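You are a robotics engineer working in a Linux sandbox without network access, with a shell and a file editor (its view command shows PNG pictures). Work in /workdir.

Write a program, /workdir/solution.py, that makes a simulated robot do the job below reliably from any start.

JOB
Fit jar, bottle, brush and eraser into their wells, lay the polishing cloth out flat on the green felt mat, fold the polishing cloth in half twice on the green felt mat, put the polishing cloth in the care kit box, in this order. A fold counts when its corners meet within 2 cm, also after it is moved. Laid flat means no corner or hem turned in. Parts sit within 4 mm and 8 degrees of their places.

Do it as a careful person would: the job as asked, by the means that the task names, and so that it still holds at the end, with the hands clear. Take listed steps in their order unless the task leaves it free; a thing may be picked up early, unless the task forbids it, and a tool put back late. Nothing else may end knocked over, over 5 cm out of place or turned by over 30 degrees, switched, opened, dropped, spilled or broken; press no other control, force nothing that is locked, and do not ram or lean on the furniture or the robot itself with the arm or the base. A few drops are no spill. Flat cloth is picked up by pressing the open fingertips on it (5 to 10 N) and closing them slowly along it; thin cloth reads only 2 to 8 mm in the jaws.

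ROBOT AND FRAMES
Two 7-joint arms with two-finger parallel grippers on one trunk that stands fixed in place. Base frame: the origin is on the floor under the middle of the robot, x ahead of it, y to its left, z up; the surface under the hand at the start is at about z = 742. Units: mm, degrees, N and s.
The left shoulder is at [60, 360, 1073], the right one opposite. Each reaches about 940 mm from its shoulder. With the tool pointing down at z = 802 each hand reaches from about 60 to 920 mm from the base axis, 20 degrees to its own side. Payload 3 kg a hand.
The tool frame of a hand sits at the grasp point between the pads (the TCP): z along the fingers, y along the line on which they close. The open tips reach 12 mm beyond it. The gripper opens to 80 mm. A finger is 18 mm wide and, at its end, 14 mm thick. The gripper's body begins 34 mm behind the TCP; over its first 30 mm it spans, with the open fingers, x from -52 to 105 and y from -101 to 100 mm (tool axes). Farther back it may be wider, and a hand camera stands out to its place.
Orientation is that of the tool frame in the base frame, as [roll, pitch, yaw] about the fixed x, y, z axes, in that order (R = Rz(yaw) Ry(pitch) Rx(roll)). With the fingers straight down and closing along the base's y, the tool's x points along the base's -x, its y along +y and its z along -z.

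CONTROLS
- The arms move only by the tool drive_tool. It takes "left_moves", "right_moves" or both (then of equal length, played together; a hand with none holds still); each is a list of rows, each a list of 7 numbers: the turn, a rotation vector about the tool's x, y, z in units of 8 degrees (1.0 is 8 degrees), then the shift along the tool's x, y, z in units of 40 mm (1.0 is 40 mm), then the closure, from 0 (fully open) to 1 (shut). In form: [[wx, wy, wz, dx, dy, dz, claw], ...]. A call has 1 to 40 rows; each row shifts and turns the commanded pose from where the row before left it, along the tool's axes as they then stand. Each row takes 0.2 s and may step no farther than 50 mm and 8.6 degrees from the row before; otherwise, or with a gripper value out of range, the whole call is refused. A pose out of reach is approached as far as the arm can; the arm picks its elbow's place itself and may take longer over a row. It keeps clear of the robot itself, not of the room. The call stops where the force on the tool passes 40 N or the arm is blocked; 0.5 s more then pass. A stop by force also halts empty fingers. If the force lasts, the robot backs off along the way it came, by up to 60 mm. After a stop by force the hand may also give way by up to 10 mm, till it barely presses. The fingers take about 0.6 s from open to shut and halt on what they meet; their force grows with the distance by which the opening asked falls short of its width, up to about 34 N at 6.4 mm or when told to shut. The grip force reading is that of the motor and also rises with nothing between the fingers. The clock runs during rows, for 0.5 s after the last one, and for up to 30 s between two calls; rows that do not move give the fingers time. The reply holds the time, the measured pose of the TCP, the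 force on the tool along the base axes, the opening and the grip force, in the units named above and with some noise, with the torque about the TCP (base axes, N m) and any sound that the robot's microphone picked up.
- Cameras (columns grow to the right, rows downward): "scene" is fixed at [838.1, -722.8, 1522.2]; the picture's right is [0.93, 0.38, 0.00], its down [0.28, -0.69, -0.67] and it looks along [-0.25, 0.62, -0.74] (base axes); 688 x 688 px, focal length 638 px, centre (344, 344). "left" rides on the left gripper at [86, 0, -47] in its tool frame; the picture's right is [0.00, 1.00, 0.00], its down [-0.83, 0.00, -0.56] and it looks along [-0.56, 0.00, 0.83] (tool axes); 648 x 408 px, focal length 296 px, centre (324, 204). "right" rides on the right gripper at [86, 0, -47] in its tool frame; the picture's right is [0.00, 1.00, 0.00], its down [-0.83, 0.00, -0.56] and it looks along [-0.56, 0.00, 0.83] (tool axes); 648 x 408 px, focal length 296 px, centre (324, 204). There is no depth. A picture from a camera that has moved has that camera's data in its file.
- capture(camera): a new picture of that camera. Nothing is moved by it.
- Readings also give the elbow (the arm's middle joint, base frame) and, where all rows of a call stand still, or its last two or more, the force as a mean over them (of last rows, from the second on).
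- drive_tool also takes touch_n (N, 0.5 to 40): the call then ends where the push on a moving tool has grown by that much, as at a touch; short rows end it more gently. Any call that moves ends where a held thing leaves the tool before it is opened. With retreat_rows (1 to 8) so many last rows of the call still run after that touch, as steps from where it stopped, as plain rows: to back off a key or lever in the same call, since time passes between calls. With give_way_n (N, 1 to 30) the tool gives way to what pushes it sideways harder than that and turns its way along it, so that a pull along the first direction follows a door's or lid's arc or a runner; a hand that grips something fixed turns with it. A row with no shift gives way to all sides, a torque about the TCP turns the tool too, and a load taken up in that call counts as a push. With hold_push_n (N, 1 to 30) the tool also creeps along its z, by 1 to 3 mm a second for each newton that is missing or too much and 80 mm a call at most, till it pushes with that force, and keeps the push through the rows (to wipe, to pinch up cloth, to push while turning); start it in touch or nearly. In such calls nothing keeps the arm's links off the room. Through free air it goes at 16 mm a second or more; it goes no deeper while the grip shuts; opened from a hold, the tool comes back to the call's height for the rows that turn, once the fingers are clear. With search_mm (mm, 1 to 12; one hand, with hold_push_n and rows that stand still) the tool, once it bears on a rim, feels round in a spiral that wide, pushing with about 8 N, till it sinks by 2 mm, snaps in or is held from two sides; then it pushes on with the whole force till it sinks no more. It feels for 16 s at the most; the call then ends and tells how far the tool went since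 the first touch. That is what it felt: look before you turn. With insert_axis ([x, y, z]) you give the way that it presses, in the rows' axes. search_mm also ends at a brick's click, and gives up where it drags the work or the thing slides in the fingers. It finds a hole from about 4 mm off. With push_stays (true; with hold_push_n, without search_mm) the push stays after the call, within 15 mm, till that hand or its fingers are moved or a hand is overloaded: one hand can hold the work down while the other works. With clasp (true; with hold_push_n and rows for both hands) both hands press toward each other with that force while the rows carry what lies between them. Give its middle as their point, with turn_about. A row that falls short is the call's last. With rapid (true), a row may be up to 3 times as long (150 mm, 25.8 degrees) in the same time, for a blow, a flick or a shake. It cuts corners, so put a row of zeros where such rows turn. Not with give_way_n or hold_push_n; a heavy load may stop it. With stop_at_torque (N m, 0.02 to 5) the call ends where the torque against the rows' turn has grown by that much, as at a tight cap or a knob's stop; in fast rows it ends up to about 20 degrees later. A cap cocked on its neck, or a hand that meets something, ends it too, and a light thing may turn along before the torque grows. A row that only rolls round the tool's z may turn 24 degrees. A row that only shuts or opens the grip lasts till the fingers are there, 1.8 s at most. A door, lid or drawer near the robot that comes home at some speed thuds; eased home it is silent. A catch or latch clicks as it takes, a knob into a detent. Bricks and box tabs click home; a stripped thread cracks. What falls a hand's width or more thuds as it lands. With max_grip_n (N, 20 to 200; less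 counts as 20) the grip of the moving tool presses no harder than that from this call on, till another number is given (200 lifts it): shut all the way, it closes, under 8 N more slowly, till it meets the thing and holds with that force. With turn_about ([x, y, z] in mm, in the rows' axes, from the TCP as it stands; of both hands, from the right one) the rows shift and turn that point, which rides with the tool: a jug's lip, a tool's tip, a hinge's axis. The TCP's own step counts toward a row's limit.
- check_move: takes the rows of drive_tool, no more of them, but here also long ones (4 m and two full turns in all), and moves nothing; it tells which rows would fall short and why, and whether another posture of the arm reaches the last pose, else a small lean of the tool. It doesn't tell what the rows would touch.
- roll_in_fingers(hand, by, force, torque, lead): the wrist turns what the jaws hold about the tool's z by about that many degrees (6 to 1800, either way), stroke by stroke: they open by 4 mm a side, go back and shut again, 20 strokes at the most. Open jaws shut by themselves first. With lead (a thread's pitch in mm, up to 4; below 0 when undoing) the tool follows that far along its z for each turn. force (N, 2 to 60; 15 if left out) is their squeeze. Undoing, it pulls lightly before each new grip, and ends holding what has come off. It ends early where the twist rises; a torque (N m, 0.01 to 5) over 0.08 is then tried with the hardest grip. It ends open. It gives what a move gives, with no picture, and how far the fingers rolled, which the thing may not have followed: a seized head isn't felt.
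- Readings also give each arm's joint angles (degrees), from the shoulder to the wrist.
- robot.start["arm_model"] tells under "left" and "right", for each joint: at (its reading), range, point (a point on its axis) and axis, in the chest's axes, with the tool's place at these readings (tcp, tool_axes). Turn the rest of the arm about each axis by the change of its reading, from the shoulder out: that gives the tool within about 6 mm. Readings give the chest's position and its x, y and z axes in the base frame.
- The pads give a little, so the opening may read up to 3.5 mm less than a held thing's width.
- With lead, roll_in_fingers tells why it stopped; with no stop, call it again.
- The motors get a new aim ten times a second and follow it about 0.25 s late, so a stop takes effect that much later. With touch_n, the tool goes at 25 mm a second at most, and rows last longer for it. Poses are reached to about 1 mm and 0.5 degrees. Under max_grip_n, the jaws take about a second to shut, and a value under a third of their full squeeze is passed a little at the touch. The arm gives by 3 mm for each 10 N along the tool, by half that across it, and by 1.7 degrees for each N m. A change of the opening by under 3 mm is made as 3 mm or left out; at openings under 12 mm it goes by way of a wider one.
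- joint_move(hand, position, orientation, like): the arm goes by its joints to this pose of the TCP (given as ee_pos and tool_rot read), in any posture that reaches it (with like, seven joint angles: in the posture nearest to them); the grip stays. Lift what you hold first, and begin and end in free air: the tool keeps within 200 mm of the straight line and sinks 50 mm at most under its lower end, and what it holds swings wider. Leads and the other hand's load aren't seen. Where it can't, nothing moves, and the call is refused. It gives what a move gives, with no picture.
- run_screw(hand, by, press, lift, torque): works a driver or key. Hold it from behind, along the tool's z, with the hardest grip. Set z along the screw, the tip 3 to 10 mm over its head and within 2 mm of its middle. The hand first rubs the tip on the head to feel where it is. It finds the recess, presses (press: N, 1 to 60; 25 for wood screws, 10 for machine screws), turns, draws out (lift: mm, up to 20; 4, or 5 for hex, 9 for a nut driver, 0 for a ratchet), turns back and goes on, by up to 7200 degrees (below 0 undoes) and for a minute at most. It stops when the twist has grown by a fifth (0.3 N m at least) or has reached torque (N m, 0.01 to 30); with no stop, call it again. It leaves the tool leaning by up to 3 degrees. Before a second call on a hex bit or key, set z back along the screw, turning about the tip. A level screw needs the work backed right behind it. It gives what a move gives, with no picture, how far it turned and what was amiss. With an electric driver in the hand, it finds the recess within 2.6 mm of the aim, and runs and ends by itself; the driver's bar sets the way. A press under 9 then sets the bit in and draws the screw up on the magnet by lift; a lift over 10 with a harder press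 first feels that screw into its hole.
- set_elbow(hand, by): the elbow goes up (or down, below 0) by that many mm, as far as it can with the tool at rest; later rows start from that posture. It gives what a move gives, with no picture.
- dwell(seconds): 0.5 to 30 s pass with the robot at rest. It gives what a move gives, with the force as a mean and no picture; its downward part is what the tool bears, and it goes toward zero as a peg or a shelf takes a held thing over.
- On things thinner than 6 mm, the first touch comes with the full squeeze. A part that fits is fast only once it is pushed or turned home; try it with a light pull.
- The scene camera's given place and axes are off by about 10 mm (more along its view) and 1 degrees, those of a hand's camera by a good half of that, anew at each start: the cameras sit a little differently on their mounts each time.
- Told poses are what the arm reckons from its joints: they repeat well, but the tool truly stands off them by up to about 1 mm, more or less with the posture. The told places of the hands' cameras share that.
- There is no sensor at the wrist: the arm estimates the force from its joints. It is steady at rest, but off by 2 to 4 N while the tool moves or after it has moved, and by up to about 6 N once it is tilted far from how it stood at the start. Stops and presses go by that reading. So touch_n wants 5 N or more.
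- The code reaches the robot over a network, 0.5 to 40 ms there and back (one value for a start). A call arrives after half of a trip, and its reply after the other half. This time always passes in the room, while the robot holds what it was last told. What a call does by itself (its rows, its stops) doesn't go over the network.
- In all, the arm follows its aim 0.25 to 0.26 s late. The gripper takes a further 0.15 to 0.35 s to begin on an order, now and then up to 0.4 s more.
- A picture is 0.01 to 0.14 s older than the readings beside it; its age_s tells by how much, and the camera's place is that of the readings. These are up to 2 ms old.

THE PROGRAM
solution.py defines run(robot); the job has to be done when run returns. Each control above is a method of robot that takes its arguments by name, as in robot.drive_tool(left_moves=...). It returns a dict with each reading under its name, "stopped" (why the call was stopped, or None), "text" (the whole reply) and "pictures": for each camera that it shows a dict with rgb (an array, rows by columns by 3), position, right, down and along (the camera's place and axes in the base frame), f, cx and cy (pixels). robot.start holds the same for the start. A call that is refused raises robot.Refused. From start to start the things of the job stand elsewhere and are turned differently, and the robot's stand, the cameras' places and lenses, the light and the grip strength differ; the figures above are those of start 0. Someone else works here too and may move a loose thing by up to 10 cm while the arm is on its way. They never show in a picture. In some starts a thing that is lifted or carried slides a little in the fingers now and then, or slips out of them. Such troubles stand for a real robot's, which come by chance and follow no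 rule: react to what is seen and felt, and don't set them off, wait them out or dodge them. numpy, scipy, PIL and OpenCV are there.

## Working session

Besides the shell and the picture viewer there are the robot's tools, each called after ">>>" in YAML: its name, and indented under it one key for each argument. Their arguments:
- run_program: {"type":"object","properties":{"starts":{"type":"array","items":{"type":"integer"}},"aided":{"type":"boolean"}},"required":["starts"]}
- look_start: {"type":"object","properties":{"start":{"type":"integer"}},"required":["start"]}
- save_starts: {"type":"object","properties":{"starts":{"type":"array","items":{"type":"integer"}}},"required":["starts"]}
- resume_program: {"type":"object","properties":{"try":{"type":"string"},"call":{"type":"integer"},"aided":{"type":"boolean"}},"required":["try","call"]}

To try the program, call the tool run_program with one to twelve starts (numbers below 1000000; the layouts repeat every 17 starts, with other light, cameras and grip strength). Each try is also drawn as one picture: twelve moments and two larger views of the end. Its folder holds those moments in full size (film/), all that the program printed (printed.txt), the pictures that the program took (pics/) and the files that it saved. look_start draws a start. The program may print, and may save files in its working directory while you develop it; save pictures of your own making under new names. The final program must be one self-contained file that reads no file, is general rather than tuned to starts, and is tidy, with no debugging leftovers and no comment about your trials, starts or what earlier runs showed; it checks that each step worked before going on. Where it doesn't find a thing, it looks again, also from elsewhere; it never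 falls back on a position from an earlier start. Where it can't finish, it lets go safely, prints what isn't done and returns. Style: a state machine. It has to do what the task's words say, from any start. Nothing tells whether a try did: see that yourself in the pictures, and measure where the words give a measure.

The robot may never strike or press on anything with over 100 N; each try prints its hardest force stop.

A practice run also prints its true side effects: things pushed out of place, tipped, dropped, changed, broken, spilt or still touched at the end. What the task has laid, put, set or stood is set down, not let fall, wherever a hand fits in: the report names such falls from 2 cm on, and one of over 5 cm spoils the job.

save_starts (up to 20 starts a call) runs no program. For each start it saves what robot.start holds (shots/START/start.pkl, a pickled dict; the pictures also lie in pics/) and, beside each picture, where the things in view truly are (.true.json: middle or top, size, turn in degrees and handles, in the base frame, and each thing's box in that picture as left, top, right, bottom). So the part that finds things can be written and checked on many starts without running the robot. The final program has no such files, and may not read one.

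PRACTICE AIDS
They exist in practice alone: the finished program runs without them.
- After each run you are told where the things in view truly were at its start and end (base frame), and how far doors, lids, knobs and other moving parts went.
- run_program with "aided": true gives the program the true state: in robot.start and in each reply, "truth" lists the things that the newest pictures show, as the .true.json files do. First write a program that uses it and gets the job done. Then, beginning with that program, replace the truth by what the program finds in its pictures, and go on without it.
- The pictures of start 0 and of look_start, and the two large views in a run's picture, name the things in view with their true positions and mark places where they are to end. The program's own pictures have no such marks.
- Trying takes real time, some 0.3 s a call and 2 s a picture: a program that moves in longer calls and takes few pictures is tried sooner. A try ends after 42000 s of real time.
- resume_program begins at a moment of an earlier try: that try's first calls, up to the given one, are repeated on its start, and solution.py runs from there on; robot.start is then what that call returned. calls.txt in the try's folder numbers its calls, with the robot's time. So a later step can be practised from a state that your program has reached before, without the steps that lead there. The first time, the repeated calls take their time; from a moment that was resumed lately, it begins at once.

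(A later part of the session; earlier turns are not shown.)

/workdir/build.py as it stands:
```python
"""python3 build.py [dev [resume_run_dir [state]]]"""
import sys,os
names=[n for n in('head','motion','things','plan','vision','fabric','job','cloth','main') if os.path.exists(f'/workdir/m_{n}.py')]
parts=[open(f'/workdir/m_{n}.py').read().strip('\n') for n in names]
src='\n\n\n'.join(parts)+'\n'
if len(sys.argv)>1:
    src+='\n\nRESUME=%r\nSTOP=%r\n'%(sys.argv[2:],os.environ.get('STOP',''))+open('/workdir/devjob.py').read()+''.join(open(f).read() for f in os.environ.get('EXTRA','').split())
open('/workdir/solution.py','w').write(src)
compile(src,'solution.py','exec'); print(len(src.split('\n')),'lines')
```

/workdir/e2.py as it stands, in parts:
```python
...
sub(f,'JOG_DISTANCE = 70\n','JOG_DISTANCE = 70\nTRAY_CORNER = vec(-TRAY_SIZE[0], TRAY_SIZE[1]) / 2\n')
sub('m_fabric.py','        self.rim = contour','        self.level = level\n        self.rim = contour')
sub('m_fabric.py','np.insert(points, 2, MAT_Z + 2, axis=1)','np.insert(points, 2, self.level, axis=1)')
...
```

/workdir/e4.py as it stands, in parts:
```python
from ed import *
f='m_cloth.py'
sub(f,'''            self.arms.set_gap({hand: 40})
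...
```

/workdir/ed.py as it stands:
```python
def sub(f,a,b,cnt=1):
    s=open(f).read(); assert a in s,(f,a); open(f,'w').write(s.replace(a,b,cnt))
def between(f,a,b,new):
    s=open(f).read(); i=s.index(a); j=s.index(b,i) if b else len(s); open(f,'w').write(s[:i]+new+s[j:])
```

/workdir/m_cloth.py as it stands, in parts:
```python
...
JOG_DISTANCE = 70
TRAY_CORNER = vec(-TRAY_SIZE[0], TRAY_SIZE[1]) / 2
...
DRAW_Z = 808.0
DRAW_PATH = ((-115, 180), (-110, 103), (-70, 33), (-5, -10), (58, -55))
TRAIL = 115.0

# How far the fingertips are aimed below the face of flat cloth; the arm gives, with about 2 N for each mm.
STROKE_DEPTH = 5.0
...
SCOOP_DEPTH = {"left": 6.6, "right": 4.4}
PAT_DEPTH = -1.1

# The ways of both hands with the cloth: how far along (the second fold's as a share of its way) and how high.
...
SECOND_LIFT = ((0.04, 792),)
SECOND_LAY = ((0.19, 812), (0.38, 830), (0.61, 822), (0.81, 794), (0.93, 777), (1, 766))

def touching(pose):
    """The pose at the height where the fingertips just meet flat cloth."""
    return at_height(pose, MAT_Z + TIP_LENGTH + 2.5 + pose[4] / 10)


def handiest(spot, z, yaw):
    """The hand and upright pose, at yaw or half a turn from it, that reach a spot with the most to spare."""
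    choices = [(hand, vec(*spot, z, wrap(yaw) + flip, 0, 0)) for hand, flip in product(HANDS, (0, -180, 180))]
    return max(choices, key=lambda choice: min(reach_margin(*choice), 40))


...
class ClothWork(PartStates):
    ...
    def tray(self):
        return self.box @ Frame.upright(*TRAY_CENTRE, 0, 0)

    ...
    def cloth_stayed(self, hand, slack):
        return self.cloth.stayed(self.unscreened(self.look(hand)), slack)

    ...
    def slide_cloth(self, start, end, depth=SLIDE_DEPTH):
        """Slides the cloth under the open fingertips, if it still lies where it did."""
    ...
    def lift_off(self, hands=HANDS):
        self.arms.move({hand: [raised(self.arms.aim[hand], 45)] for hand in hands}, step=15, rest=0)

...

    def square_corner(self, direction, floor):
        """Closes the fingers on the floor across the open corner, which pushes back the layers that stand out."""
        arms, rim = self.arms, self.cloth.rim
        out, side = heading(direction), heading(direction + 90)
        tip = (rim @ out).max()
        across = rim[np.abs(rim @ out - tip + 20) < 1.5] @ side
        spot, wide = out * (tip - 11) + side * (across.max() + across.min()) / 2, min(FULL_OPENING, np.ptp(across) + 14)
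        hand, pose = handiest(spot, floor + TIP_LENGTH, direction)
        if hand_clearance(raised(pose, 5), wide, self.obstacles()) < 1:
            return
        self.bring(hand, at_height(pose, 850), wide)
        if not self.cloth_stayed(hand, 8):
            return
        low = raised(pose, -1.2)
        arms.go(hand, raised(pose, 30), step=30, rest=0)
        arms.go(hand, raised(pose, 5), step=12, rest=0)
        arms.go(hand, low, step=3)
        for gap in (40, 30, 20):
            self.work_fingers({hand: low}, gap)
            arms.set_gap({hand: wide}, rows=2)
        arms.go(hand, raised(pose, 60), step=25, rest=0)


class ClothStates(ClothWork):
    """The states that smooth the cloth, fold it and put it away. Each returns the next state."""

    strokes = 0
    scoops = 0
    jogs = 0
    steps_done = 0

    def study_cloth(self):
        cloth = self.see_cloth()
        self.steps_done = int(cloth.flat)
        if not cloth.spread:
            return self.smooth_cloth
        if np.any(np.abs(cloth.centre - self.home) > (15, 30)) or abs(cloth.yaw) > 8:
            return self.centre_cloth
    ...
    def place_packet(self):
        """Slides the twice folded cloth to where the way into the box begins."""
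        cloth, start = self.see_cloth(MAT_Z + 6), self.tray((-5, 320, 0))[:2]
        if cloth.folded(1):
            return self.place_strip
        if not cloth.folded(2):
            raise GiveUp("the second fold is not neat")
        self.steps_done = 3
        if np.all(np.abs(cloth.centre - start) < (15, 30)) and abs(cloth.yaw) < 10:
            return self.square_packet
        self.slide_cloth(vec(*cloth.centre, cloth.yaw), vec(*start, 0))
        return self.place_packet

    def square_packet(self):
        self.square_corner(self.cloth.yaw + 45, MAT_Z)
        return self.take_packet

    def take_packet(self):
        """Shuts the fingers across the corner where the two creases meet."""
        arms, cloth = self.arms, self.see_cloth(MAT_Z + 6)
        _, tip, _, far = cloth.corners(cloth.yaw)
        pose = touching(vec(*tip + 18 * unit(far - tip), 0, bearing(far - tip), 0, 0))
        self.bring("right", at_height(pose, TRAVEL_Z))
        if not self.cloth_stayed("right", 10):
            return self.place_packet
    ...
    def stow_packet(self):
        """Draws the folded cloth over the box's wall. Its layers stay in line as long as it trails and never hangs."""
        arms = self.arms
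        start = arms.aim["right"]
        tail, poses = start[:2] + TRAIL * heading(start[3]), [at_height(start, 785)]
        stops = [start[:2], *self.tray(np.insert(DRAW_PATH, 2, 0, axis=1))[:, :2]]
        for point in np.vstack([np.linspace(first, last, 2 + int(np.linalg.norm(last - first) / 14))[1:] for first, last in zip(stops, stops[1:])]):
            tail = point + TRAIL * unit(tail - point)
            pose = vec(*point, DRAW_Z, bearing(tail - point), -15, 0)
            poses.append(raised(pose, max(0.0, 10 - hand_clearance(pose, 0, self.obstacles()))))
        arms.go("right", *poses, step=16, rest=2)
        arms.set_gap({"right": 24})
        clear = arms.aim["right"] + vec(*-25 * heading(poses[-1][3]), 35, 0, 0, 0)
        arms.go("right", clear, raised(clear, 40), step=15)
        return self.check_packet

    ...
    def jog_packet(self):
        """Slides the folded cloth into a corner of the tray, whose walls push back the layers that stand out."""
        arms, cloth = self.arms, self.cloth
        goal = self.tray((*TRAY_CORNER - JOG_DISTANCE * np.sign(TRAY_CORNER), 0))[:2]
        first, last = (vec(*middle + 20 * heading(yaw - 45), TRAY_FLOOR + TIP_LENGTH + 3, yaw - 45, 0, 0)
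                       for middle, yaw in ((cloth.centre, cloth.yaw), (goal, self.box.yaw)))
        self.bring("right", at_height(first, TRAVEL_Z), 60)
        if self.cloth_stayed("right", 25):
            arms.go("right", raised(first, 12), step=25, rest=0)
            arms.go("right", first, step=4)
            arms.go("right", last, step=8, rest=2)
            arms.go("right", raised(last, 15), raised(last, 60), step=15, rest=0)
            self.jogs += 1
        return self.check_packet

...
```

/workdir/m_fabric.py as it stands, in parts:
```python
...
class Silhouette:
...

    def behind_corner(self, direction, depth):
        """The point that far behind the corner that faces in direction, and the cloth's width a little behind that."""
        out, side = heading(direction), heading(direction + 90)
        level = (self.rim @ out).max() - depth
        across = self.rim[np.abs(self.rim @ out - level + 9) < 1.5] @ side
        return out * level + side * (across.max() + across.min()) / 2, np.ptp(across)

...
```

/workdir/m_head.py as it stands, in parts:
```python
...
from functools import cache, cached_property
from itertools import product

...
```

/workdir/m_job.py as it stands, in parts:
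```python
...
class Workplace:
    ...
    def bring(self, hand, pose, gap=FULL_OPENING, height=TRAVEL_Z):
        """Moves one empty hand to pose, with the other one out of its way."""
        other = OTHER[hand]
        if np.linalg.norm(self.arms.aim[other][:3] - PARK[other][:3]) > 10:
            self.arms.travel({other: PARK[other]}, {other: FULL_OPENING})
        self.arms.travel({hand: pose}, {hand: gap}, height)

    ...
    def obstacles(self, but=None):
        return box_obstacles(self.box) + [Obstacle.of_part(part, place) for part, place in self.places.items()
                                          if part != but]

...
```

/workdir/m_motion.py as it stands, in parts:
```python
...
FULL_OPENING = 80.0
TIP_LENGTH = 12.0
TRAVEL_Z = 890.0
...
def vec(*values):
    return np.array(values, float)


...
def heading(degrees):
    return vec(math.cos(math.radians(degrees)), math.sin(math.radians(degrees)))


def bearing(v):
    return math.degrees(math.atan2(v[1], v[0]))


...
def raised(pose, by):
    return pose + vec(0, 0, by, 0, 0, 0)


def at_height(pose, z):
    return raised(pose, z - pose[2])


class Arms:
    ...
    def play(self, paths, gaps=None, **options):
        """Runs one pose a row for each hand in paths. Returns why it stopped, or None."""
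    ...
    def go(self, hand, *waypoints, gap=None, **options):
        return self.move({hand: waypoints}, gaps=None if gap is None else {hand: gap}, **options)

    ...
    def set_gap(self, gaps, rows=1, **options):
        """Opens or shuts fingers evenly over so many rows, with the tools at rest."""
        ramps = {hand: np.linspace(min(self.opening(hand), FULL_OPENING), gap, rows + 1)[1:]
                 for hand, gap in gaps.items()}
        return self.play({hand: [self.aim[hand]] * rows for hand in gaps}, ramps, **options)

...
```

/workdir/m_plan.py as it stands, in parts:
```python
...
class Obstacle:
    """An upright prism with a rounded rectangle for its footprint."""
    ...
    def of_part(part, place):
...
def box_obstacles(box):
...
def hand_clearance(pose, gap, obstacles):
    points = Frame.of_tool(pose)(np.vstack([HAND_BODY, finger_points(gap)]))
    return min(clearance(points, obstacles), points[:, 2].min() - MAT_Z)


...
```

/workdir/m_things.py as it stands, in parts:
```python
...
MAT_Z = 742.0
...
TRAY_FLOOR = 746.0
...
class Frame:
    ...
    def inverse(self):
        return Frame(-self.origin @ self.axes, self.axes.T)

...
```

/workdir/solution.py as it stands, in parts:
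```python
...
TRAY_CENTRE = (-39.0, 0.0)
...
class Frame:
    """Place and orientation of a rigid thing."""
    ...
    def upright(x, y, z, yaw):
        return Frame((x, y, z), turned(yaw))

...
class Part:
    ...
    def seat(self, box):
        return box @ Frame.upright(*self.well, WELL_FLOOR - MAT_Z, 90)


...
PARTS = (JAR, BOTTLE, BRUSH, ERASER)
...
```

```bash
cd /workdir && cat m_main.py; echo -----; cat devjob.py; echo -----; cat x4.py; echo -----; cat x13.py; echo ----; cat rep.py; echo ----; cat ed.py; echo; cat m_motion.py
```

```text
class Job(ClothStates):
    """Runs the states one after another, each a limited number of times."""

    VISITS = 14

    def run(self, state):
        visits = Counter()
        try:
            while state:
                visits[state.__name__, self.part] += 1
                if visits[state.__name__, self.part] > self.VISITS and state != self.choose_part:
                    raise GiveUp(f"{state.__name__} does not succeed")
                state = state()
        except Exception as reason:
            print(f"Stopped: {reason}.")
        undone = [f"fit the {part.name}" for part in PARTS if part not in self.seated] + [*CLOTH_STEPS[self.steps_done:]]
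        print("Not done: " + ", ".join(undone) + "." if undone else "Done.")
        with suppress(self.robot.Refused):
            self.withdraw()

    def withdraw(self):
        """Sets down whatever a hand still holds, and takes both hands clear."""
        arms = self.arms
        for hand in HANDS:
            if arms.gap[hand] == 0 and arms.opening(hand) > 1:
                arms.go(hand, at_height(arms.aim[hand], MAT_Z + 20), step=5, touch_n=6)
                arms.set_gap({hand: min(FULL_OPENING, arms.opening(hand) + 20)})
        arms.travel(PARK, dict.fromkeys(HANDS, FULL_OPENING))


def run(robot):
    job = Job(robot)
    job.run(job.survey)
-----
import pickle,time,glob,os,traceback,io
np.set_printoptions(precision=1,suppress=True,linewidth=200)
class Spy:
    def __init__(s,robot):
        s.r=robot; s.start=robot.start; s.Refused=robot.Refused; s.log=[]; s.n=0; s.truth=robot.start.get('truth'); s.last=robot.start; s.tag=''
        s.f=open('trace.txt','w'); s.pic=open('log.pks','wb'); s.k=0; s.known={}
    def say(s,*a): print(*a,file=s.f,flush=True)
    def __getattr__(s,name):
        def f(**k):
            t=time.time(); r=getattr(s.r,name)(**k); s.n+=1
            if 'clock' in r:
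                s.last=r
                hs=[h for h in HANDS if h+'_moves' in k or k.get('hand')==h]
                line='#%d t=%.1f real %.0f n=%d %s %s'%(s.n,r['clock'],time.time()-t,len(k.get('left_moves') or k.get('right_moves') or []),{a:b for a,b in k.items() if 'moves' not in a} or '',r['stopped'] or '')
                for h in hs: line+=' | %s %s %s F%s o%.1f g%.0f'%(h[0],r[h+'_ee_pos'],r[h+'_tool_rot'],r[h+'_force'],r[h+'_opening'],r[h+'_grip_force'])
                extra=[l for l in r['text'].split('\n') if not l.startswith(('left','right','clock','chest','stopped')) or ' hand' in l[:12]]
                s.say(line,*extra)
            if name=='capture':
                d={**s.last,**r}; c=k['camera']; p=dict(d['pictures'][c]); p['rgb']=cv2.imencode('.png',p['rgb'],[cv2.IMWRITE_PNG_COMPRESSION,1])[1]; d['pictures']={c:p}
                pickle.dump((s.tag,c,d),s.pic); s.pic.flush(); s.say('#%d pic %d %s %s'%(s.n,s.k,c,s.tag)); s.k+=1
                for t in r.get('truth',[]):
                    n=t['name']; v=np.array(t.get('own_corners') or t.get('centre') or t.get('top')).round().astype(int).tolist()
                    v=(v,t.get('turn'),t.get('lies_open'),t.get('top_z'))
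                    if s.known.get(n)!=v:
                        s.known[n]=v; s.say('     truth',n,*[x for x in v if x is not None])
            return r
        return f
class Pick(pickle.Pickler):
    def persistent_id(s,o):
        if isinstance(o,Spy): return 'spy'
        if isinstance(o,Part): return 'part:'+o.name
        if isinstance(o,type) and o.__name__ in globals() and globals()[o.__name__] is o: return 'class:'+o.__name__
def unpick(f,spy):
    u=pickle.Unpickler(f)
    u.persistent_load=lambda i: spy if i=='spy' else next(p for p in PARTS if p.name==i[5:]) if i[:5]=='part:' else globals()[i[6:]]
    return u.load()
QUIET=('choose_part','let_go','carry_part','study_cloth','take_part','survey','insert_part','place_strip','place_packet')
def note(*a): SPY.say('   >',*a)
def spread(C): return [round(float(np.linalg.norm(np.subtract(C[i],C[j])))) for i,j in((0,1),(1,2),(2,3),(3,0),(0,2),(1,3))]
_see=ClothStates.see_cloth
def see_noted(self,*a,**k):
    c=_see(self,*a,**k); K=c.corners(c.yaw); t=SPY.known.get('polishing cloth')
    note('cloth share %.3f yaw %.1f'%(c.share,c.yaw),c.centre.round(),K.astype(int).tolist(),spread(K),'TRUE',t and (spread(t[0]),t[2:]))
    return c
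ClothStates.see_cloth=see_noted
def run(robot):
    global SPY
    SPY=spy=Spy(robot); job=Job(spy); name='survey'
    if RESUME:
        best=None
        for f in glob.glob('/workdir/runs/%s*/snap_*.pkl'%RESUME[0]):
            if abs(float(f.split('snap_')[1].split('_')[0])-robot.start['clock'])<0.6 and (best is None or f>best): 
                d=unpick(open(f,'rb'),spy)
                if np.allclose(d[1]['arms'].reading['right_ee_pos']+d[1]['arms'].reading['left_ee_pos'],robot.start['right_ee_pos']+robot.start['left_ee_pos'],atol=1): best=f; name,state=d
        job.__dict__.update(state); name=RESUME[1] if len(RESUME)>1 else name
    k=[0]
    def wrapped(n,fn):
        def w():
            spy.tag=n; k[0]+=1
            with open('snap_%.1f_%03d_%s.pkl'%(job.arms.reading['clock'],k[0],n),'wb') as f: Pick(f).dump((n,{a:b for a,b in job.__dict__.items() if type(b).__name__!="function"}))
            spy.say('== %s %s (after call %d)'%(n,job.part.name if job.part else '',spy.n)); n in QUIET or print(n,end=' ')
            if n in STOP.split(','): return None
            t=time.process_time(); nxt=fn(); spy.say('   cpu %.1f'%(time.process_time()-t)); return nxt
        w.__name__=n; return w
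    import inspect,re
    src=open('/workdir/solution.py').read()
    for n in set(re.findall(r'self\.(\w+)(?= if | else |$|,|\))',src,re.M))|{name}:
        fn=getattr(type(job),n,None)
        if inspect.isfunction(fn) and len(inspect.signature(fn).parameters)==1 and 'def %s(self)'%n in src: setattr(job,n,wrapped(n,getattr(job,n)))
    job.survey_=getattr(job,name)
    try: job.run(job.survey_)
    except Exception: traceback.print_exc(); spy.say(traceback.format_exc())
-----

def show(self,tag,*hands):
    old=SPY.tag; SPY.tag=tag; SPY.known.pop('polishing cloth',None)
    for h in hands: self.look(h) if h in HANDS else self.robot.capture(camera=h)
    t=SPY.known.get('polishing cloth'); SPY.tag=old; hs=[h for h in hands if h in HANDS] or ['right']
    SPY.say('   @',tag,t and t[0],t and t[-1],'o',[self.arms.opening(h) for h in hs],self.arms.pose(hs[0])[:3].round().astype(int).tolist())
Job.show=show
-----

_carry=ClothWork.carry_cloth
def carry_cloth(self,poses,way,rows,**k):
    if rows is FIRST_LIFT: self.show('pinched','left','right')
    if rows is SECOND_LAY: self.show('Dlift','right')
    _carry(self,poses,way,rows,**k)
    if rows is SECOND_LAY: self.show('over','right')
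ClothWork.carry_cloth=carry_cloth
_spread=ClothWork.spread_out
def spread_out(self,*a):
    if SPY.tag=='fold_twice': self.show('risen','right')
    _spread(self,*a)
    if SPY.tag=='fold_twice': self.show('after','right')
ClothWork.spread_out=spread_out
----
# python3 rep.py RUN...: one line a try: states, fold-1 pair gaps, scoop openings, spreads on the mat and in the box, force stops
import sys,glob,re,numpy as np
from itertools import groupby
AB={'smooth_cloth':'sm','centre_cloth':'ce','fold_once':'F1','fold_twice':'F2','free_corner':'CORNER','place_strip':'ps','place_packet':'pp','take_packet':'tp','stow_packet':'st','check_packet':'ck','check_parts':'cp','inspect_part':'insp','search_part':'SEARCH','stand_part':'stand','take_part':'t','insert_part':'i','square_packet':'sq','jog_packet':'jog','free_part':'FREE'}
for r in sys.argv[1:]:
  for d in sorted(glob.glob('/workdir/runs/'+r+'*'),key=lambda d:int(d.split('start')[-1])):
    st='';S=[];Ms=[];f1=[];F=[];sc=[];shut=0;t=0
    for l in open(d+'/trace.txt'):
        if l.startswith('=='):
            st=l.split()[1]; S.append(st); shut=0
            if st=='fold_twice': Ms=[]
        m=re.match(r'\s+truth polishing cloth (\[\[.*\]\])(.*)',l)
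        if m:
            C=np.array(eval(m[1])); D=np.linalg.norm(C[:,None]-C[None],axis=2)
            if st=='place_strip': f1.append('%d/%d'%(D[0,3],D[1,2]))
            elif 'fold_twice' in S and st not in('fold_twice',): Ms.append(AB.get(st,st)+'%d'%D.max())
        if l.startswith('#') and 't=' in l:
            t=float(re.search(r't=([\d.]+)',l)[1])
            if re.search('passed its|blocked',l.split('|')[0]) and 'touch_n' not in l: F.append(AB.get(st,st)+l.split()[0])
            if st=='fold_twice':
                if "max_grip_n': 20}" in l: shut=1
                elif shut==1: sc.append('/'.join(re.findall(r' o([\d.]+) g',l))); shut=2
    S=[AB.get(s,s) for s in S if s not in('choose_part','let_go','carry_part','study_cloth','survey')]
    P=open(d+'/printed.txt').read(); m=re.search(r'Stopped: (.*)',P); n=re.search(r'Not done: (.*)',P)
    k=next((i for i,s in enumerate(S) if s in('sm','ce','F1')),len(S))
    odd=[s for s in S[:k] if s not in('t','i')]
    seq=' '.join(s+(str(c) if c>1 else '') for s,c in((s,len(list(g))) for s,g in groupby(x for x in S[k:] if x not in('ps','pp','ck','cp','st','sq'))))
    print(d.split('start')[-1],'%ds'%t,'t%d i%d'%(S[:k].count('t'),S[:k].count('i')),*odd,'|',seq,'| f1',*dict.fromkeys(f1[:1]+f1[-1:]),'|',*sc,'|',*Ms,'|',*F,m[1][:60] if m else '', n[1][:40] if n and not m else '')
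----
def sub(f,a,b,cnt=1):
    s=open(f).read(); assert a in s,(f,a); open(f,'w').write(s.replace(a,b,cnt))
def between(f,a,b,new):
    s=open(f).read(); i=s.index(a); j=s.index(b,i) if b else len(s); open(f,'w').write(s[:i]+new+s[j:])

# ---------------------------------------------------------------------------
# Poses and motion
#
# A pose is [x, y, z, yaw, pitch, roll]. All zero angles: fingers down, closing
# along the base's y, camera on the robot's side. Pitch swings the fingertips
# away from the camera, roll swings them to the left.
# ---------------------------------------------------------------------------

HANDS = ("left", "right")
FINGERS_DOWN = np.diag([-1.0, 1.0, -1.0])
FULL_OPENING = 80.0
TIP_LENGTH = 12.0
TRAVEL_Z = 890.0
UP = np.array([0.0, 0.0, 1.0])


def vec(*values):
    return np.array(values, float)


PARK = {"left": vec(430, 420, 1000, 0, 0, 0), "right": vec(430, -440, 1000, 0, 0, 0)}


def unit(v):
    return v / (np.linalg.norm(v, axis=-1, keepdims=True) + 1e-9)


def heading(degrees):
    return vec(math.cos(math.radians(degrees)), math.sin(math.radians(degrees)))


def bearing(v):
    return math.degrees(math.atan2(v[1], v[0]))


def wrap(degrees, period=360.0):
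    return (degrees + period / 2) % period - period / 2


def turned(yaw, pitch=0.0, roll=0.0):
    return Rotation.from_euler("ZYX", [yaw, -pitch, roll], degrees=True).as_matrix()


def tool_axes(pose):
    return turned(*pose[3:]) @ FINGERS_DOWN


def pose_from(position, axes, near_yaw):
    yaw, pitch, roll = Rotation.from_matrix(axes @ FINGERS_DOWN).as_euler("ZYX", degrees=True)
    return vec(*position, near_yaw + wrap(yaw - near_yaw), -pitch, roll)


def raised(pose, by):
    return pose + vec(0, 0, by, 0, 0, 0)


def at_height(pose, z):
    return raised(pose, z - pose[2])


class Arms:
    """Drives both arms through base-frame poses and keeps their last readings."""

    def __init__(self, robot):
        self.robot = robot
        self.reading = robot.start
        self.aim = {hand: np.zeros(6) for hand in HANDS}
        self.aim = {hand: self.pose(hand) for hand in HANDS}
        self.gap = {hand: self.opening(hand) for hand in HANDS}

    def pose(self, hand):
        axes = Rotation.from_euler("xyz", self.reading[hand + "_tool_rot"], degrees=True).as_matrix()
        return pose_from(self.reading[hand + "_ee_pos"], axes, self.aim[hand][3])

    def opening(self, hand):
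        return self.reading[hand + "_opening"]

    def force(self, hand):
        return np.array(self.reading[hand + "_force"], float)

    def rows(self, start, poses, gaps):
        rows = []
        for pose, gap in zip(poses, gaps):
            axes = tool_axes(start)
            turn = Rotation.from_matrix(axes.T @ tool_axes(pose)).as_rotvec(degrees=True) / 8
            shift = axes.T @ (pose[:3] - start[:3]) / 40
            rows.append([*turn.tolist(), *shift.tolist(), float(np.clip(1 - gap / FULL_OPENING, 0, 1))])
            start = pose
        return rows

    def play(self, paths, gaps=None, **options):
        """Runs one pose a row for each hand in paths. Returns why it stopped, or None."""
        count = len(next(iter(paths.values())))
        gaps = {hand: np.broadcast_to((gaps or {}).get(hand, self.gap[hand]), count) for hand in paths}
        for first in range(0, count, 40):
            part = slice(first, first + 40)
            moves = {hand + "_moves": self.rows(self.aim[hand], paths[hand][part], gaps[hand][part])
                     for hand in paths}
            self.reading = self.robot.drive_tool(**moves, **options)
            stopped = self.reading["stopped"] or ("out of reach" in self.reading["text"] and "out of reach")
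            for hand in paths:
                self.aim[hand] = np.array(paths[hand][part][-1], float)
                self.gap[hand] = float(gaps[hand][part][-1])
                if stopped or "hold_push_n" in options:
                    self.aim[hand] = self.pose(hand)
                    self.aim[hand][2] -= 0.3 * max(0.0, self.force(hand)[2])
            if stopped:
                return stopped
        return None

    def move(self, routes, step=45.0, turn=8.0, rest=1, gaps=None, **options):
        """Moves hands along straight legs, in step with each other; routes holds each hand's waypoints."""
        routes = {hand: np.vstack([self.aim[hand], route]) for hand, route in routes.items()}
        paths = {hand: [] for hand in routes}
        for leg in range(len(next(iter(routes.values()))) - 1):
            changes = [route[leg + 1] - route[leg] for route in routes.values()]
            count = max(max(np.linalg.norm(c[:3]) / step, math.hypot(abs(c[3]) + abs(c[5]), c[4]) / turn) for c in changes)
            count = math.ceil(count - 1e-6)
            for hand, route in routes.items():
                paths[hand] += list(np.linspace(route[leg], route[leg + 1], count + 1)[1:])
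        for hand, path in paths.items():
            path += [routes[hand][-1]] * (rest if path else max(rest, 1))
        return self.play(paths, gaps, **options)

    def go(self, hand, *waypoints, gap=None, **options):
        return self.move({hand: waypoints}, gaps=None if gap is None else {hand: gap}, **options)

    def travel(self, targets, gaps=None, height=TRAVEL_Z):
        """Brings empty hands to their targets: up, across and down."""
        self.move({hand: [at_height(self.aim[hand], max(self.aim[hand][2], height))] for hand in targets}, step=35)
        for hand in targets:
            self.aim[hand] = self.pose(hand)
        above = {hand: [at_height(pose, max(pose[2], height))] for hand, pose in targets.items()}
        if self.move(above, gaps=gaps) and self.move(above, gaps=gaps):
            for hand, (pose,) in above.items():
                if np.linalg.norm(self.pose(hand) - pose) > 25:
                    self.unwind(hand)
            self.move(above, gaps=gaps)
        if any(pose[2] < height for pose in targets.values()):
            self.move({hand: [pose] for hand, pose in targets.items()}, step=35)

    def unwind(self, hand):
        """Takes an arm that has run into its joints' ends back to the posture it began in."""
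        self.go(hand, at_height(self.aim[hand], PARK[hand][2]))
        with suppress(self.robot.Refused):
            self.reading = self.robot.joint_move(hand=hand, position=PARK[hand][:3].tolist(), orientation=[180, 0, 180],
                                                 like=self.robot.start[hand + "_joint angles"])
            self.aim[hand] = PARK[hand].copy()

    def set_gap(self, gaps, rows=1, **options):
        """Opens or shuts fingers evenly over so many rows, with the tools at rest."""
        ramps = {hand: np.linspace(min(self.opening(hand), FULL_OPENING), gap, rows + 1)[1:]
                 for hand, gap in gaps.items()}
        return self.play({hand: [self.aim[hand]] * rows for hand in gaps}, ramps, **options)

    def home_in(self, hand, pose, point=(0, 0, 0), tolerance=0.4, tries=5):
        """Corrects the aim until a point (tool frame) of the measured pose is over its place at pose."""
        wanted = pose[:3] + tool_axes(pose) @ point
        for _ in range(tries):
            now = self.pose(hand)
            miss = vec(*(wanted - now[:3] - tool_axes(now) @ point), *(pose[3:] - now[3:]))
            if np.linalg.norm(miss[:2]) < tolerance and abs(miss[3]) < 0.4:
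                break
            self.go(hand, self.aim[hand] + miss * vec(0.8, 0.8, 0.5, 0.8, 0.3, 0.3), rest=1)
        return np.linalg.norm(miss[:2])


SHOULDERS = {"left": vec(60, 360, 1073), "right": vec(60, -360, 1073)}
WRIST_REACH = 706.0
YAW_RANGE = {"left": (-195.0, 105.0), "right": (-105.0, 195.0)}


def reach_margin(hand, pose):
    """How far (mm) the wrist is from full stretch; negative too where the last joint runs out."""
    along = tool_axes(pose)[:, 2]
    outward = pose[:3] - 207 * along - SHOULDERS[hand]
    wrist = outward - 88 * unit(outward - along * (outward @ along))
    low, high = YAW_RANGE[hand]
    twist = pose[3] - bearing(outward)
    return min(WRIST_REACH - np.linalg.norm(wrist), 2 * (twist - low), 2 * (high - twist))
```

```bash
cd /workdir && cp m_cloth.py old_cloth12.txt && python3 - <<'E'
from ed import *
f='m_cloth.py'
sub(f,"SECOND_LAY = ((0.19, 812), (0.38, 830), (0.61, 822), (0.81, 794), (0.93, 777), (1, 766))",
 "SECOND_LAY = ((0.19, 820), (0.33, 842), (0.47, 847), (0.61, 841), (0.75, 826), (0.86, 806), (0.94, 782), (1, 766))")
sub(f,"PAT_DEPTH = -1.1\n","SWEEP_DEPTH = 1.5\nPAT_DEPTH = -1.1\n")
sub(f,"TRAIL = 115.0\n","TRAIL = 115.0\nDRAW_LEAD = 14.0\n")
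between(f,"    def square_corner(self, direction, floor):","        if hand_clearance(raised(pose, 5), wide",
'''    def sweep_corner(self, corner, direction):
        """Pins the cloth with one finger and strokes it toward a corner with the other, which flattens a pucker."""
        arms, gaps, roll = self.arms, np.linspace(6, FULL_OPENING, 16), 3.5
        poses = [raised(touching(vec(*corner + (reach - 112) * heading(direction), 0, direction + 90, 0, -roll)),
                        reach * math.sin(math.radians(roll)) - SWEEP_DEPTH) for reach in gaps / 2 + 7]
        self.bring("right", at_height(poses[0], TRAVEL_Z), gaps[0])
        if not self.cloth_stayed("right", 10):
            return
        arms.go("right", raised(poses[0], 40), rest=0)
        arms.go("right", raised(poses[0], 4.5), step=15, rest=0)
        arms.go("right", poses[0], step=3)
        arms.play({"right": poses[1:]}, {"right": gaps[1:]}, max_grip_n=200)
        self.lift_off(["right"])

    def square_corner(self, direction):
        """Closes the fingers on the mat across the open corner, which pushes back the layers that stand out."""
        arms, (spot, width) = self.arms, self.cloth.behind_corner(direction, 11)
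        hand, pose = handiest(spot, MAT_Z + TIP_LENGTH, direction)
        wide = min(FULL_OPENING, width + 14)
''')
sub(f,"    scoops = 0\n","    scoops = 0\n    sweeps = 0\n")
sub(f,'''            return self.square_packet
        self.slide_cloth(vec(*cloth.centre, cloth.yaw), vec(*start, 0))
        return self.place_packet

    def square_packet(self):
        self.square_corner(self.cloth.yaw + 45, MAT_Z)
        return self.take_packet
''','''            return self.square_packet
        self.slide_cloth(vec(*cloth.centre, cloth.yaw), vec(*start, 0))
        return self.place_packet

    def square_packet(self):
        """Flattens the corner where the creases meet, if it is drawn in, and lines up the layers at the open corner."""
        cloth = self.cloth
        corner = cloth.square_tip(cloth.yaw - 135)
        if not self.sweeps and np.linalg.norm(cloth.rim - corner, axis=1).min() > 18:
            self.sweeps += 1
            self.sweep_corner(corner, cloth.yaw - 135)
            return self.place_packet
        self.square_corner(cloth.yaw + 45)
        return self.take_packet
''')
sub(f,'''            pose = vec(*point, DRAW_Z, bearing(tail - point), -15, 0)
''','''            lead = np.interp(self.tray.inverse()((*point, 0))[1], (30, 110), (DRAW_LEAD, 0))
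            pose = vec(*point, DRAW_Z, bearing(tail - point) + lead, -15, 0)
''')
sub(f,'''        arms.set_gap({"right": 24})
        clear''','''        arms.set_gap({"right": 36})
        clear''')
between(f,"        goal = self.tray((*TRAY_CORNER - JOG","        self.bring(\"right\", at_height(first, TRAVEL_Z), 60)",
'''        middle = np.clip(self.tray.inverse()((*cloth.centre, 0))[:2], -35, 35)
        goal = TRAY_CORNER - JOG_DISTANCE * np.sign(TRAY_CORNER)
        first, last = (vec(*self.tray((*spot, 0))[:2] + 20 * heading(yaw - 45), TRAY_FLOOR + TIP_LENGTH + 3, yaw - 45, 0, 0)
                       for spot, yaw in ((middle, cloth.yaw), (goal, self.box.yaw)))
''')
f='m_fabric.py'
sub(f,"    def behind_corner(self",'''    def square_tip(self, direction):
        """The corner of the rectangle round it that faces in direction."""
        return sum(out * (self.rim @ out).max() for out in (heading(direction - 45), heading(direction + 45)))

    def behind_corner(self''')
E
grep -n "def hand_clearance" -A14 m_plan.py; grep -n "def obstacles" -A16 m_job.py; grep -n "def bring" -A14 m_job.py; cat m_things.py
```

```text
61:def hand_clearance(pose, gap, obstacles):
62-    points = Frame.of_tool(pose)(np.vstack([HAND_BODY, finger_points(gap)]))
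63-    return min(clearance(points, obstacles), points[:, 2].min() - MAT_Z)
64-
65-
66-def open_gap(part, grip):
67-    return min(FULL_OPENING, part.span(grip) + 22)
68-
69-
70-def corners(part):
71-    length, width, height = part.size
72-    return lattice((-length / 2, length / 2), (-width / 2, width / 2), (0, height))
73-
74-
75-def standing_grips(part, place):
60:    def obstacles(self, but=None):
61-        return box_obstacles(self.box) + [Obstacle.of_part(part, place) for part, place in self.places.items()
62-                                          if part != but]
63-
64-    def floor(self, points):
65-        """The points moved down or up onto whatever level lies under them."""
66-        local = self.box.inverse()(points)
67-        inside = np.all(np.abs(local[:, :2]) < np.array(BOX_SIZE) / 2, axis=1)
68-        level = np.where(local[:, 0] > TRAY_CENTRE[0] + TRAY_SIZE[0] / 2, INSERT_TOP, TRAY_FLOOR)
69-        return np.c_[points[:, :2], np.where(inside, level, MAT_Z)]
70-
71-    def spots(self, part, points):
72-        """Those of the points, brought onto the floor, where no other part stands."""
73-        spots = self.floor(points)
74-        for other, place in self.places.items():
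75-            if other != part:
76-                spots = spots[Obstacle.of_part(other, place).beside(spots) > 4]
46:    def bring(self, hand, pose, gap=FULL_OPENING, height=TRAVEL_Z):
47-        """Moves one empty hand to pose, with the other one out of its way."""
48-        other = OTHER[hand]
49-        if np.linalg.norm(self.arms.aim[other][:3] - PARK[other][:3]) > 10:
50-            self.arms.travel({other: PARK[other]}, {other: FULL_OPENING})
51-        self.arms.travel({hand: pose}, {hand: gap}, height)
52-
53-    def look_at(self, target, height=1000, turn=0, pitches=STEEP):
54-        """A picture of target by the hand nearer to it, turned so far from pointing straight at it."""
55-        hand = "right" if target[1] < 40 else "left"
56-        yaw = bearing(target[:2] - SHOULDERS[hand][:2]) / 2 + (turn if hand == "right" else -turn)
57-        self.bring(hand, look_pose(hand, target[:2], height, yaw, pitches))
58-        return self.look(hand)
59-
60-    def obstacles(self, but=None):
# ---------------------------------------------------------------------------
# The things of the job
# ---------------------------------------------------------------------------

MAT_Z = 742.0
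MAT_SIZE = (420.0, 900.0)
BOX_SIZE = (286.0, 206.0)
BOX_INSIDE = (282.0, 200.4)
BOX_TOP = 768.0
INSERT_TOP = 764.0
WELL_FLOOR = 750.0
TRAY_FLOOR = 746.0
TRAY_CENTRE = (-39.0, 0.0)
TRAY_SIZE = (200.0, 198.0)
WELL_PLAY = 1.2
UPRIGHT = 5.0


class Frame:
    """Place and orientation of a rigid thing."""

    def __init__(self, origin, axes):
        self.origin, self.axes = np.array(origin, float), axes

    @staticmethod
    def upright(x, y, z, yaw):
        return Frame((x, y, z), turned(yaw))

    @staticmethod
    def of_tool(pose):
        return Frame(pose[:3], tool_axes(pose))

    def __call__(self, points):
        return np.asarray(points, float) @ self.axes.T + self.origin

    def __matmul__(self, other):
        return Frame(self(other.origin), self.axes @ other.axes)

    def inverse(self):
        return Frame(-self.origin @ self.axes, self.axes.T)

    def nudged(self, change):
        """Shifted along (mm) and turned about (degrees) its own axes."""
        return self @ Frame(change[:3], Rotation.from_rotvec(change[3:6], degrees=True).as_matrix())

    def as_pose(self, near_yaw):
        return pose_from(self.origin, self.axes, near_yaw)

    @property
    def yaw(self):
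        return bearing(self.axes[:, 0])

    @property
    def tilt(self):
        return math.degrees(math.acos(np.clip(self.axes[2, 2], -1, 1)))


@dataclass(frozen=True)
class Part:
    """A part's own frame has its origin in the middle of its foot, x along its length."""
    name: str
    size: tuple
    round: bool
    well: tuple
    grip_height: float
    grip_turn: float
    grip_shifts: tuple
    pitches: tuple

    @property
    def middle(self):
        return vec(0, 0, self.size[2] / 2)

    def span(self, grip):
        """The part's width between the fingers; grip is the tool's frame in the part's."""
        return np.abs(grip.axes[:, 1]) @ self.size

    def seat(self, box):
        return box @ Frame.upright(*self.well, WELL_FLOOR - MAT_Z, 90)


JAR = Part("jar", (50, 50, 43), True, (102, 66), 35, 0, (0,), (0, 10, 20))
BOTTLE = Part("bottle", (34, 34, 92), True, (102, 8), 62, 0, (0,), (0, 10, 20))
BRUSH = Part("brush", (72, 28, 36), False, (118, -58), 33, 0, (-12, -18), (0, 10, 20))
ERASER = Part("eraser", (50, 18, 32), False, (80, -58), 35, 90, (0,), (28, -30))
PARTS = (JAR, BOTTLE, BRUSH, ERASER)
```

```bash
cd /workdir && sed -n 1,64p m_plan.py && python3 build.py && python3 - <<'E'
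import numpy as np
from solution import *
box=Frame.upright(655,-270,742,0)
obs=box_obstacles(box)+[Obstacle.of_part(p,p.seat(box)) for p in PARTS]
tray=box@Frame.upright(*TRAY_CENTRE,0,0)
for m in ((-30,29),(0,0),(35,35),(35,-35),(-35,-35),(-35,35),(20,0)):
    print(m,[round(hand_clearance(vec(*tray((*m,0))[:2]+20*heading(y-45),TRAY_FLOOR+TIP_LENGTH+3,y-45,0,0),60,obs),1) for y in(-40,-20,0,20,40)])
E
```

```text
# ---------------------------------------------------------------------------
# Room for the hand
# ---------------------------------------------------------------------------


def lattice(xs, ys, zs):
    return np.stack(np.meshgrid(xs, ys, zs), -1).reshape(-1, 3).astype(float)


HAND_BODY = np.vstack([lattice((-22, 0, 22), np.linspace(-101, 101, 17), (-34, -55, -80)),
                       lattice((-52, -37), np.linspace(-20, 20, 4), (-34, -70)),
                       lattice(np.linspace(40, 105, 6), np.linspace(-22, 22, 5), (-34,)),
                       lattice((-50, 0, 50), (-50, 0, 50), (-110, -160, -210))])


def finger_points(gap):
    half = np.vstack([lattice((-9, 0, 9), (gap / 2, gap / 2 + 14), (TIP_LENGTH, 0)),
                      lattice((-11, 11), (gap / 2 + 20,), (-14,)), lattice((-13, 13), (gap / 2 + 32,), (-30,))])
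    return np.vstack([half, half * (1, -1, 1)])


@dataclass
class Obstacle:
    """An upright prism with a rounded rectangle for its footprint."""
    place: Frame
    half: tuple
    radius: float
    top: float

    @staticmethod
    def of_part(part, place):
        if part.round and place.tilt < UPRIGHT:
            return Obstacle(place, (0, 0), part.size[0] / 2, place.origin[2] + part.size[2])
        halves = place.axes * part.size / 2
        longest = halves[:, np.argmax(np.linalg.norm(halves[:2], axis=0))]
        middle = Frame.upright(*place(part.middle), bearing(longest))
        extent = np.abs(middle.axes.T @ halves).sum(axis=1)
        return Obstacle(middle, extent[:2], 0, middle.origin[2] + extent[2])

    def beside(self, points):
        local = np.abs(self.place.inverse()(points)[..., :2]) - self.half
        return np.linalg.norm(np.maximum(local, 0), axis=-1) - self.radius

    def distance(self, points):
        return np.maximum(self.beside(points), points[..., 2] - self.top)


def box_obstacles(box):
    length, width = BOX_SIZE
    walls = [((side * length / 2, 0), (0, width / 2)) for side in (-1, 1)]
    walls += [((0, side * width / 2), (length / 2, 0)) for side in (-1, 1)]
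    return [Obstacle(box @ Frame.upright(*middle, 0, 0), half, 3, BOX_TOP) for middle, half in walls] + [
        Obstacle(box @ Frame.upright(101, 0, 0, 0), (40, width / 2), 0, INSERT_TOP),
        Obstacle(box, (length / 2, width / 2), 0, TRAY_FLOOR)]


def clearance(points, obstacles):
    return min(obstacle.distance(points).min() for obstacle in obstacles)


def hand_clearance(pose, gap, obstacles):
    points = Frame.of_tool(pose)(np.vstack([HAND_BODY, finger_points(gap)]))
    return min(clearance(points, obstacles), points[:, 2].min() - MAT_Z)

1896 lines
(-30, 29) [np.float64(3.0), np.float64(3.0), np.float64(3.0), np.float64(3.0), np.float64(3.0)]
(0, 0) [np.float64(3.0), np.float64(3.0), np.float64(3.0), np.float64(3.0), np.float64(3.0)]
(35, 35) [np.float64(-10.7), np.float64(2.0), np.float64(2.0), np.float64(3.0), np.float64(3.0)]
(35, -35) [np.float64(3.0), np.float64(-1.6), np.float64(-12.0), np.float64(3.0), np.float64(3.0)]
(-35, -35) [np.float64(3.0), np.float64(3.0), np.float64(3.0), np.float64(3.0), np.float64(3.0)]
(-35, 35) [np.float64(3.0), np.float64(3.0), np.float64(3.0), np.float64(3.0), np.float64(3.0)]
(20, 0) [np.float64(3.0), np.float64(-4.8), np.float64(3.0), np.float64(3.0), np.float64(3.0)]
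```

```bash
cd /workdir && cat m_head.py && python3 - <<'E'
from ed import *
f='m_cloth.py'
sub(f,'''        self.bring("right", at_height(first, TRAVEL_Z), 60)
''','''        *_, first = last, *takewhile(lambda pose: hand_clearance(pose, 60, self.obstacles()) > 1, np.linspace(last, first, 9))
        self.bring("right", at_height(first, TRAVEL_Z), 60)
''')
sub('m_head.py','from itertools import product','from itertools import product, takewhile')
E
EXTRA="x4.py x13.py" python3 build.py dev
```

```text
import math
from collections import Counter
from contextlib import suppress
from copy import copy
from dataclasses import dataclass
from functools import cache, cached_property
from itertools import product

import cv2
import numpy as np
from scipy import ndimage
from scipy.optimize import least_squares
from scipy.spatial.transform import Rotation

1994 lines
```

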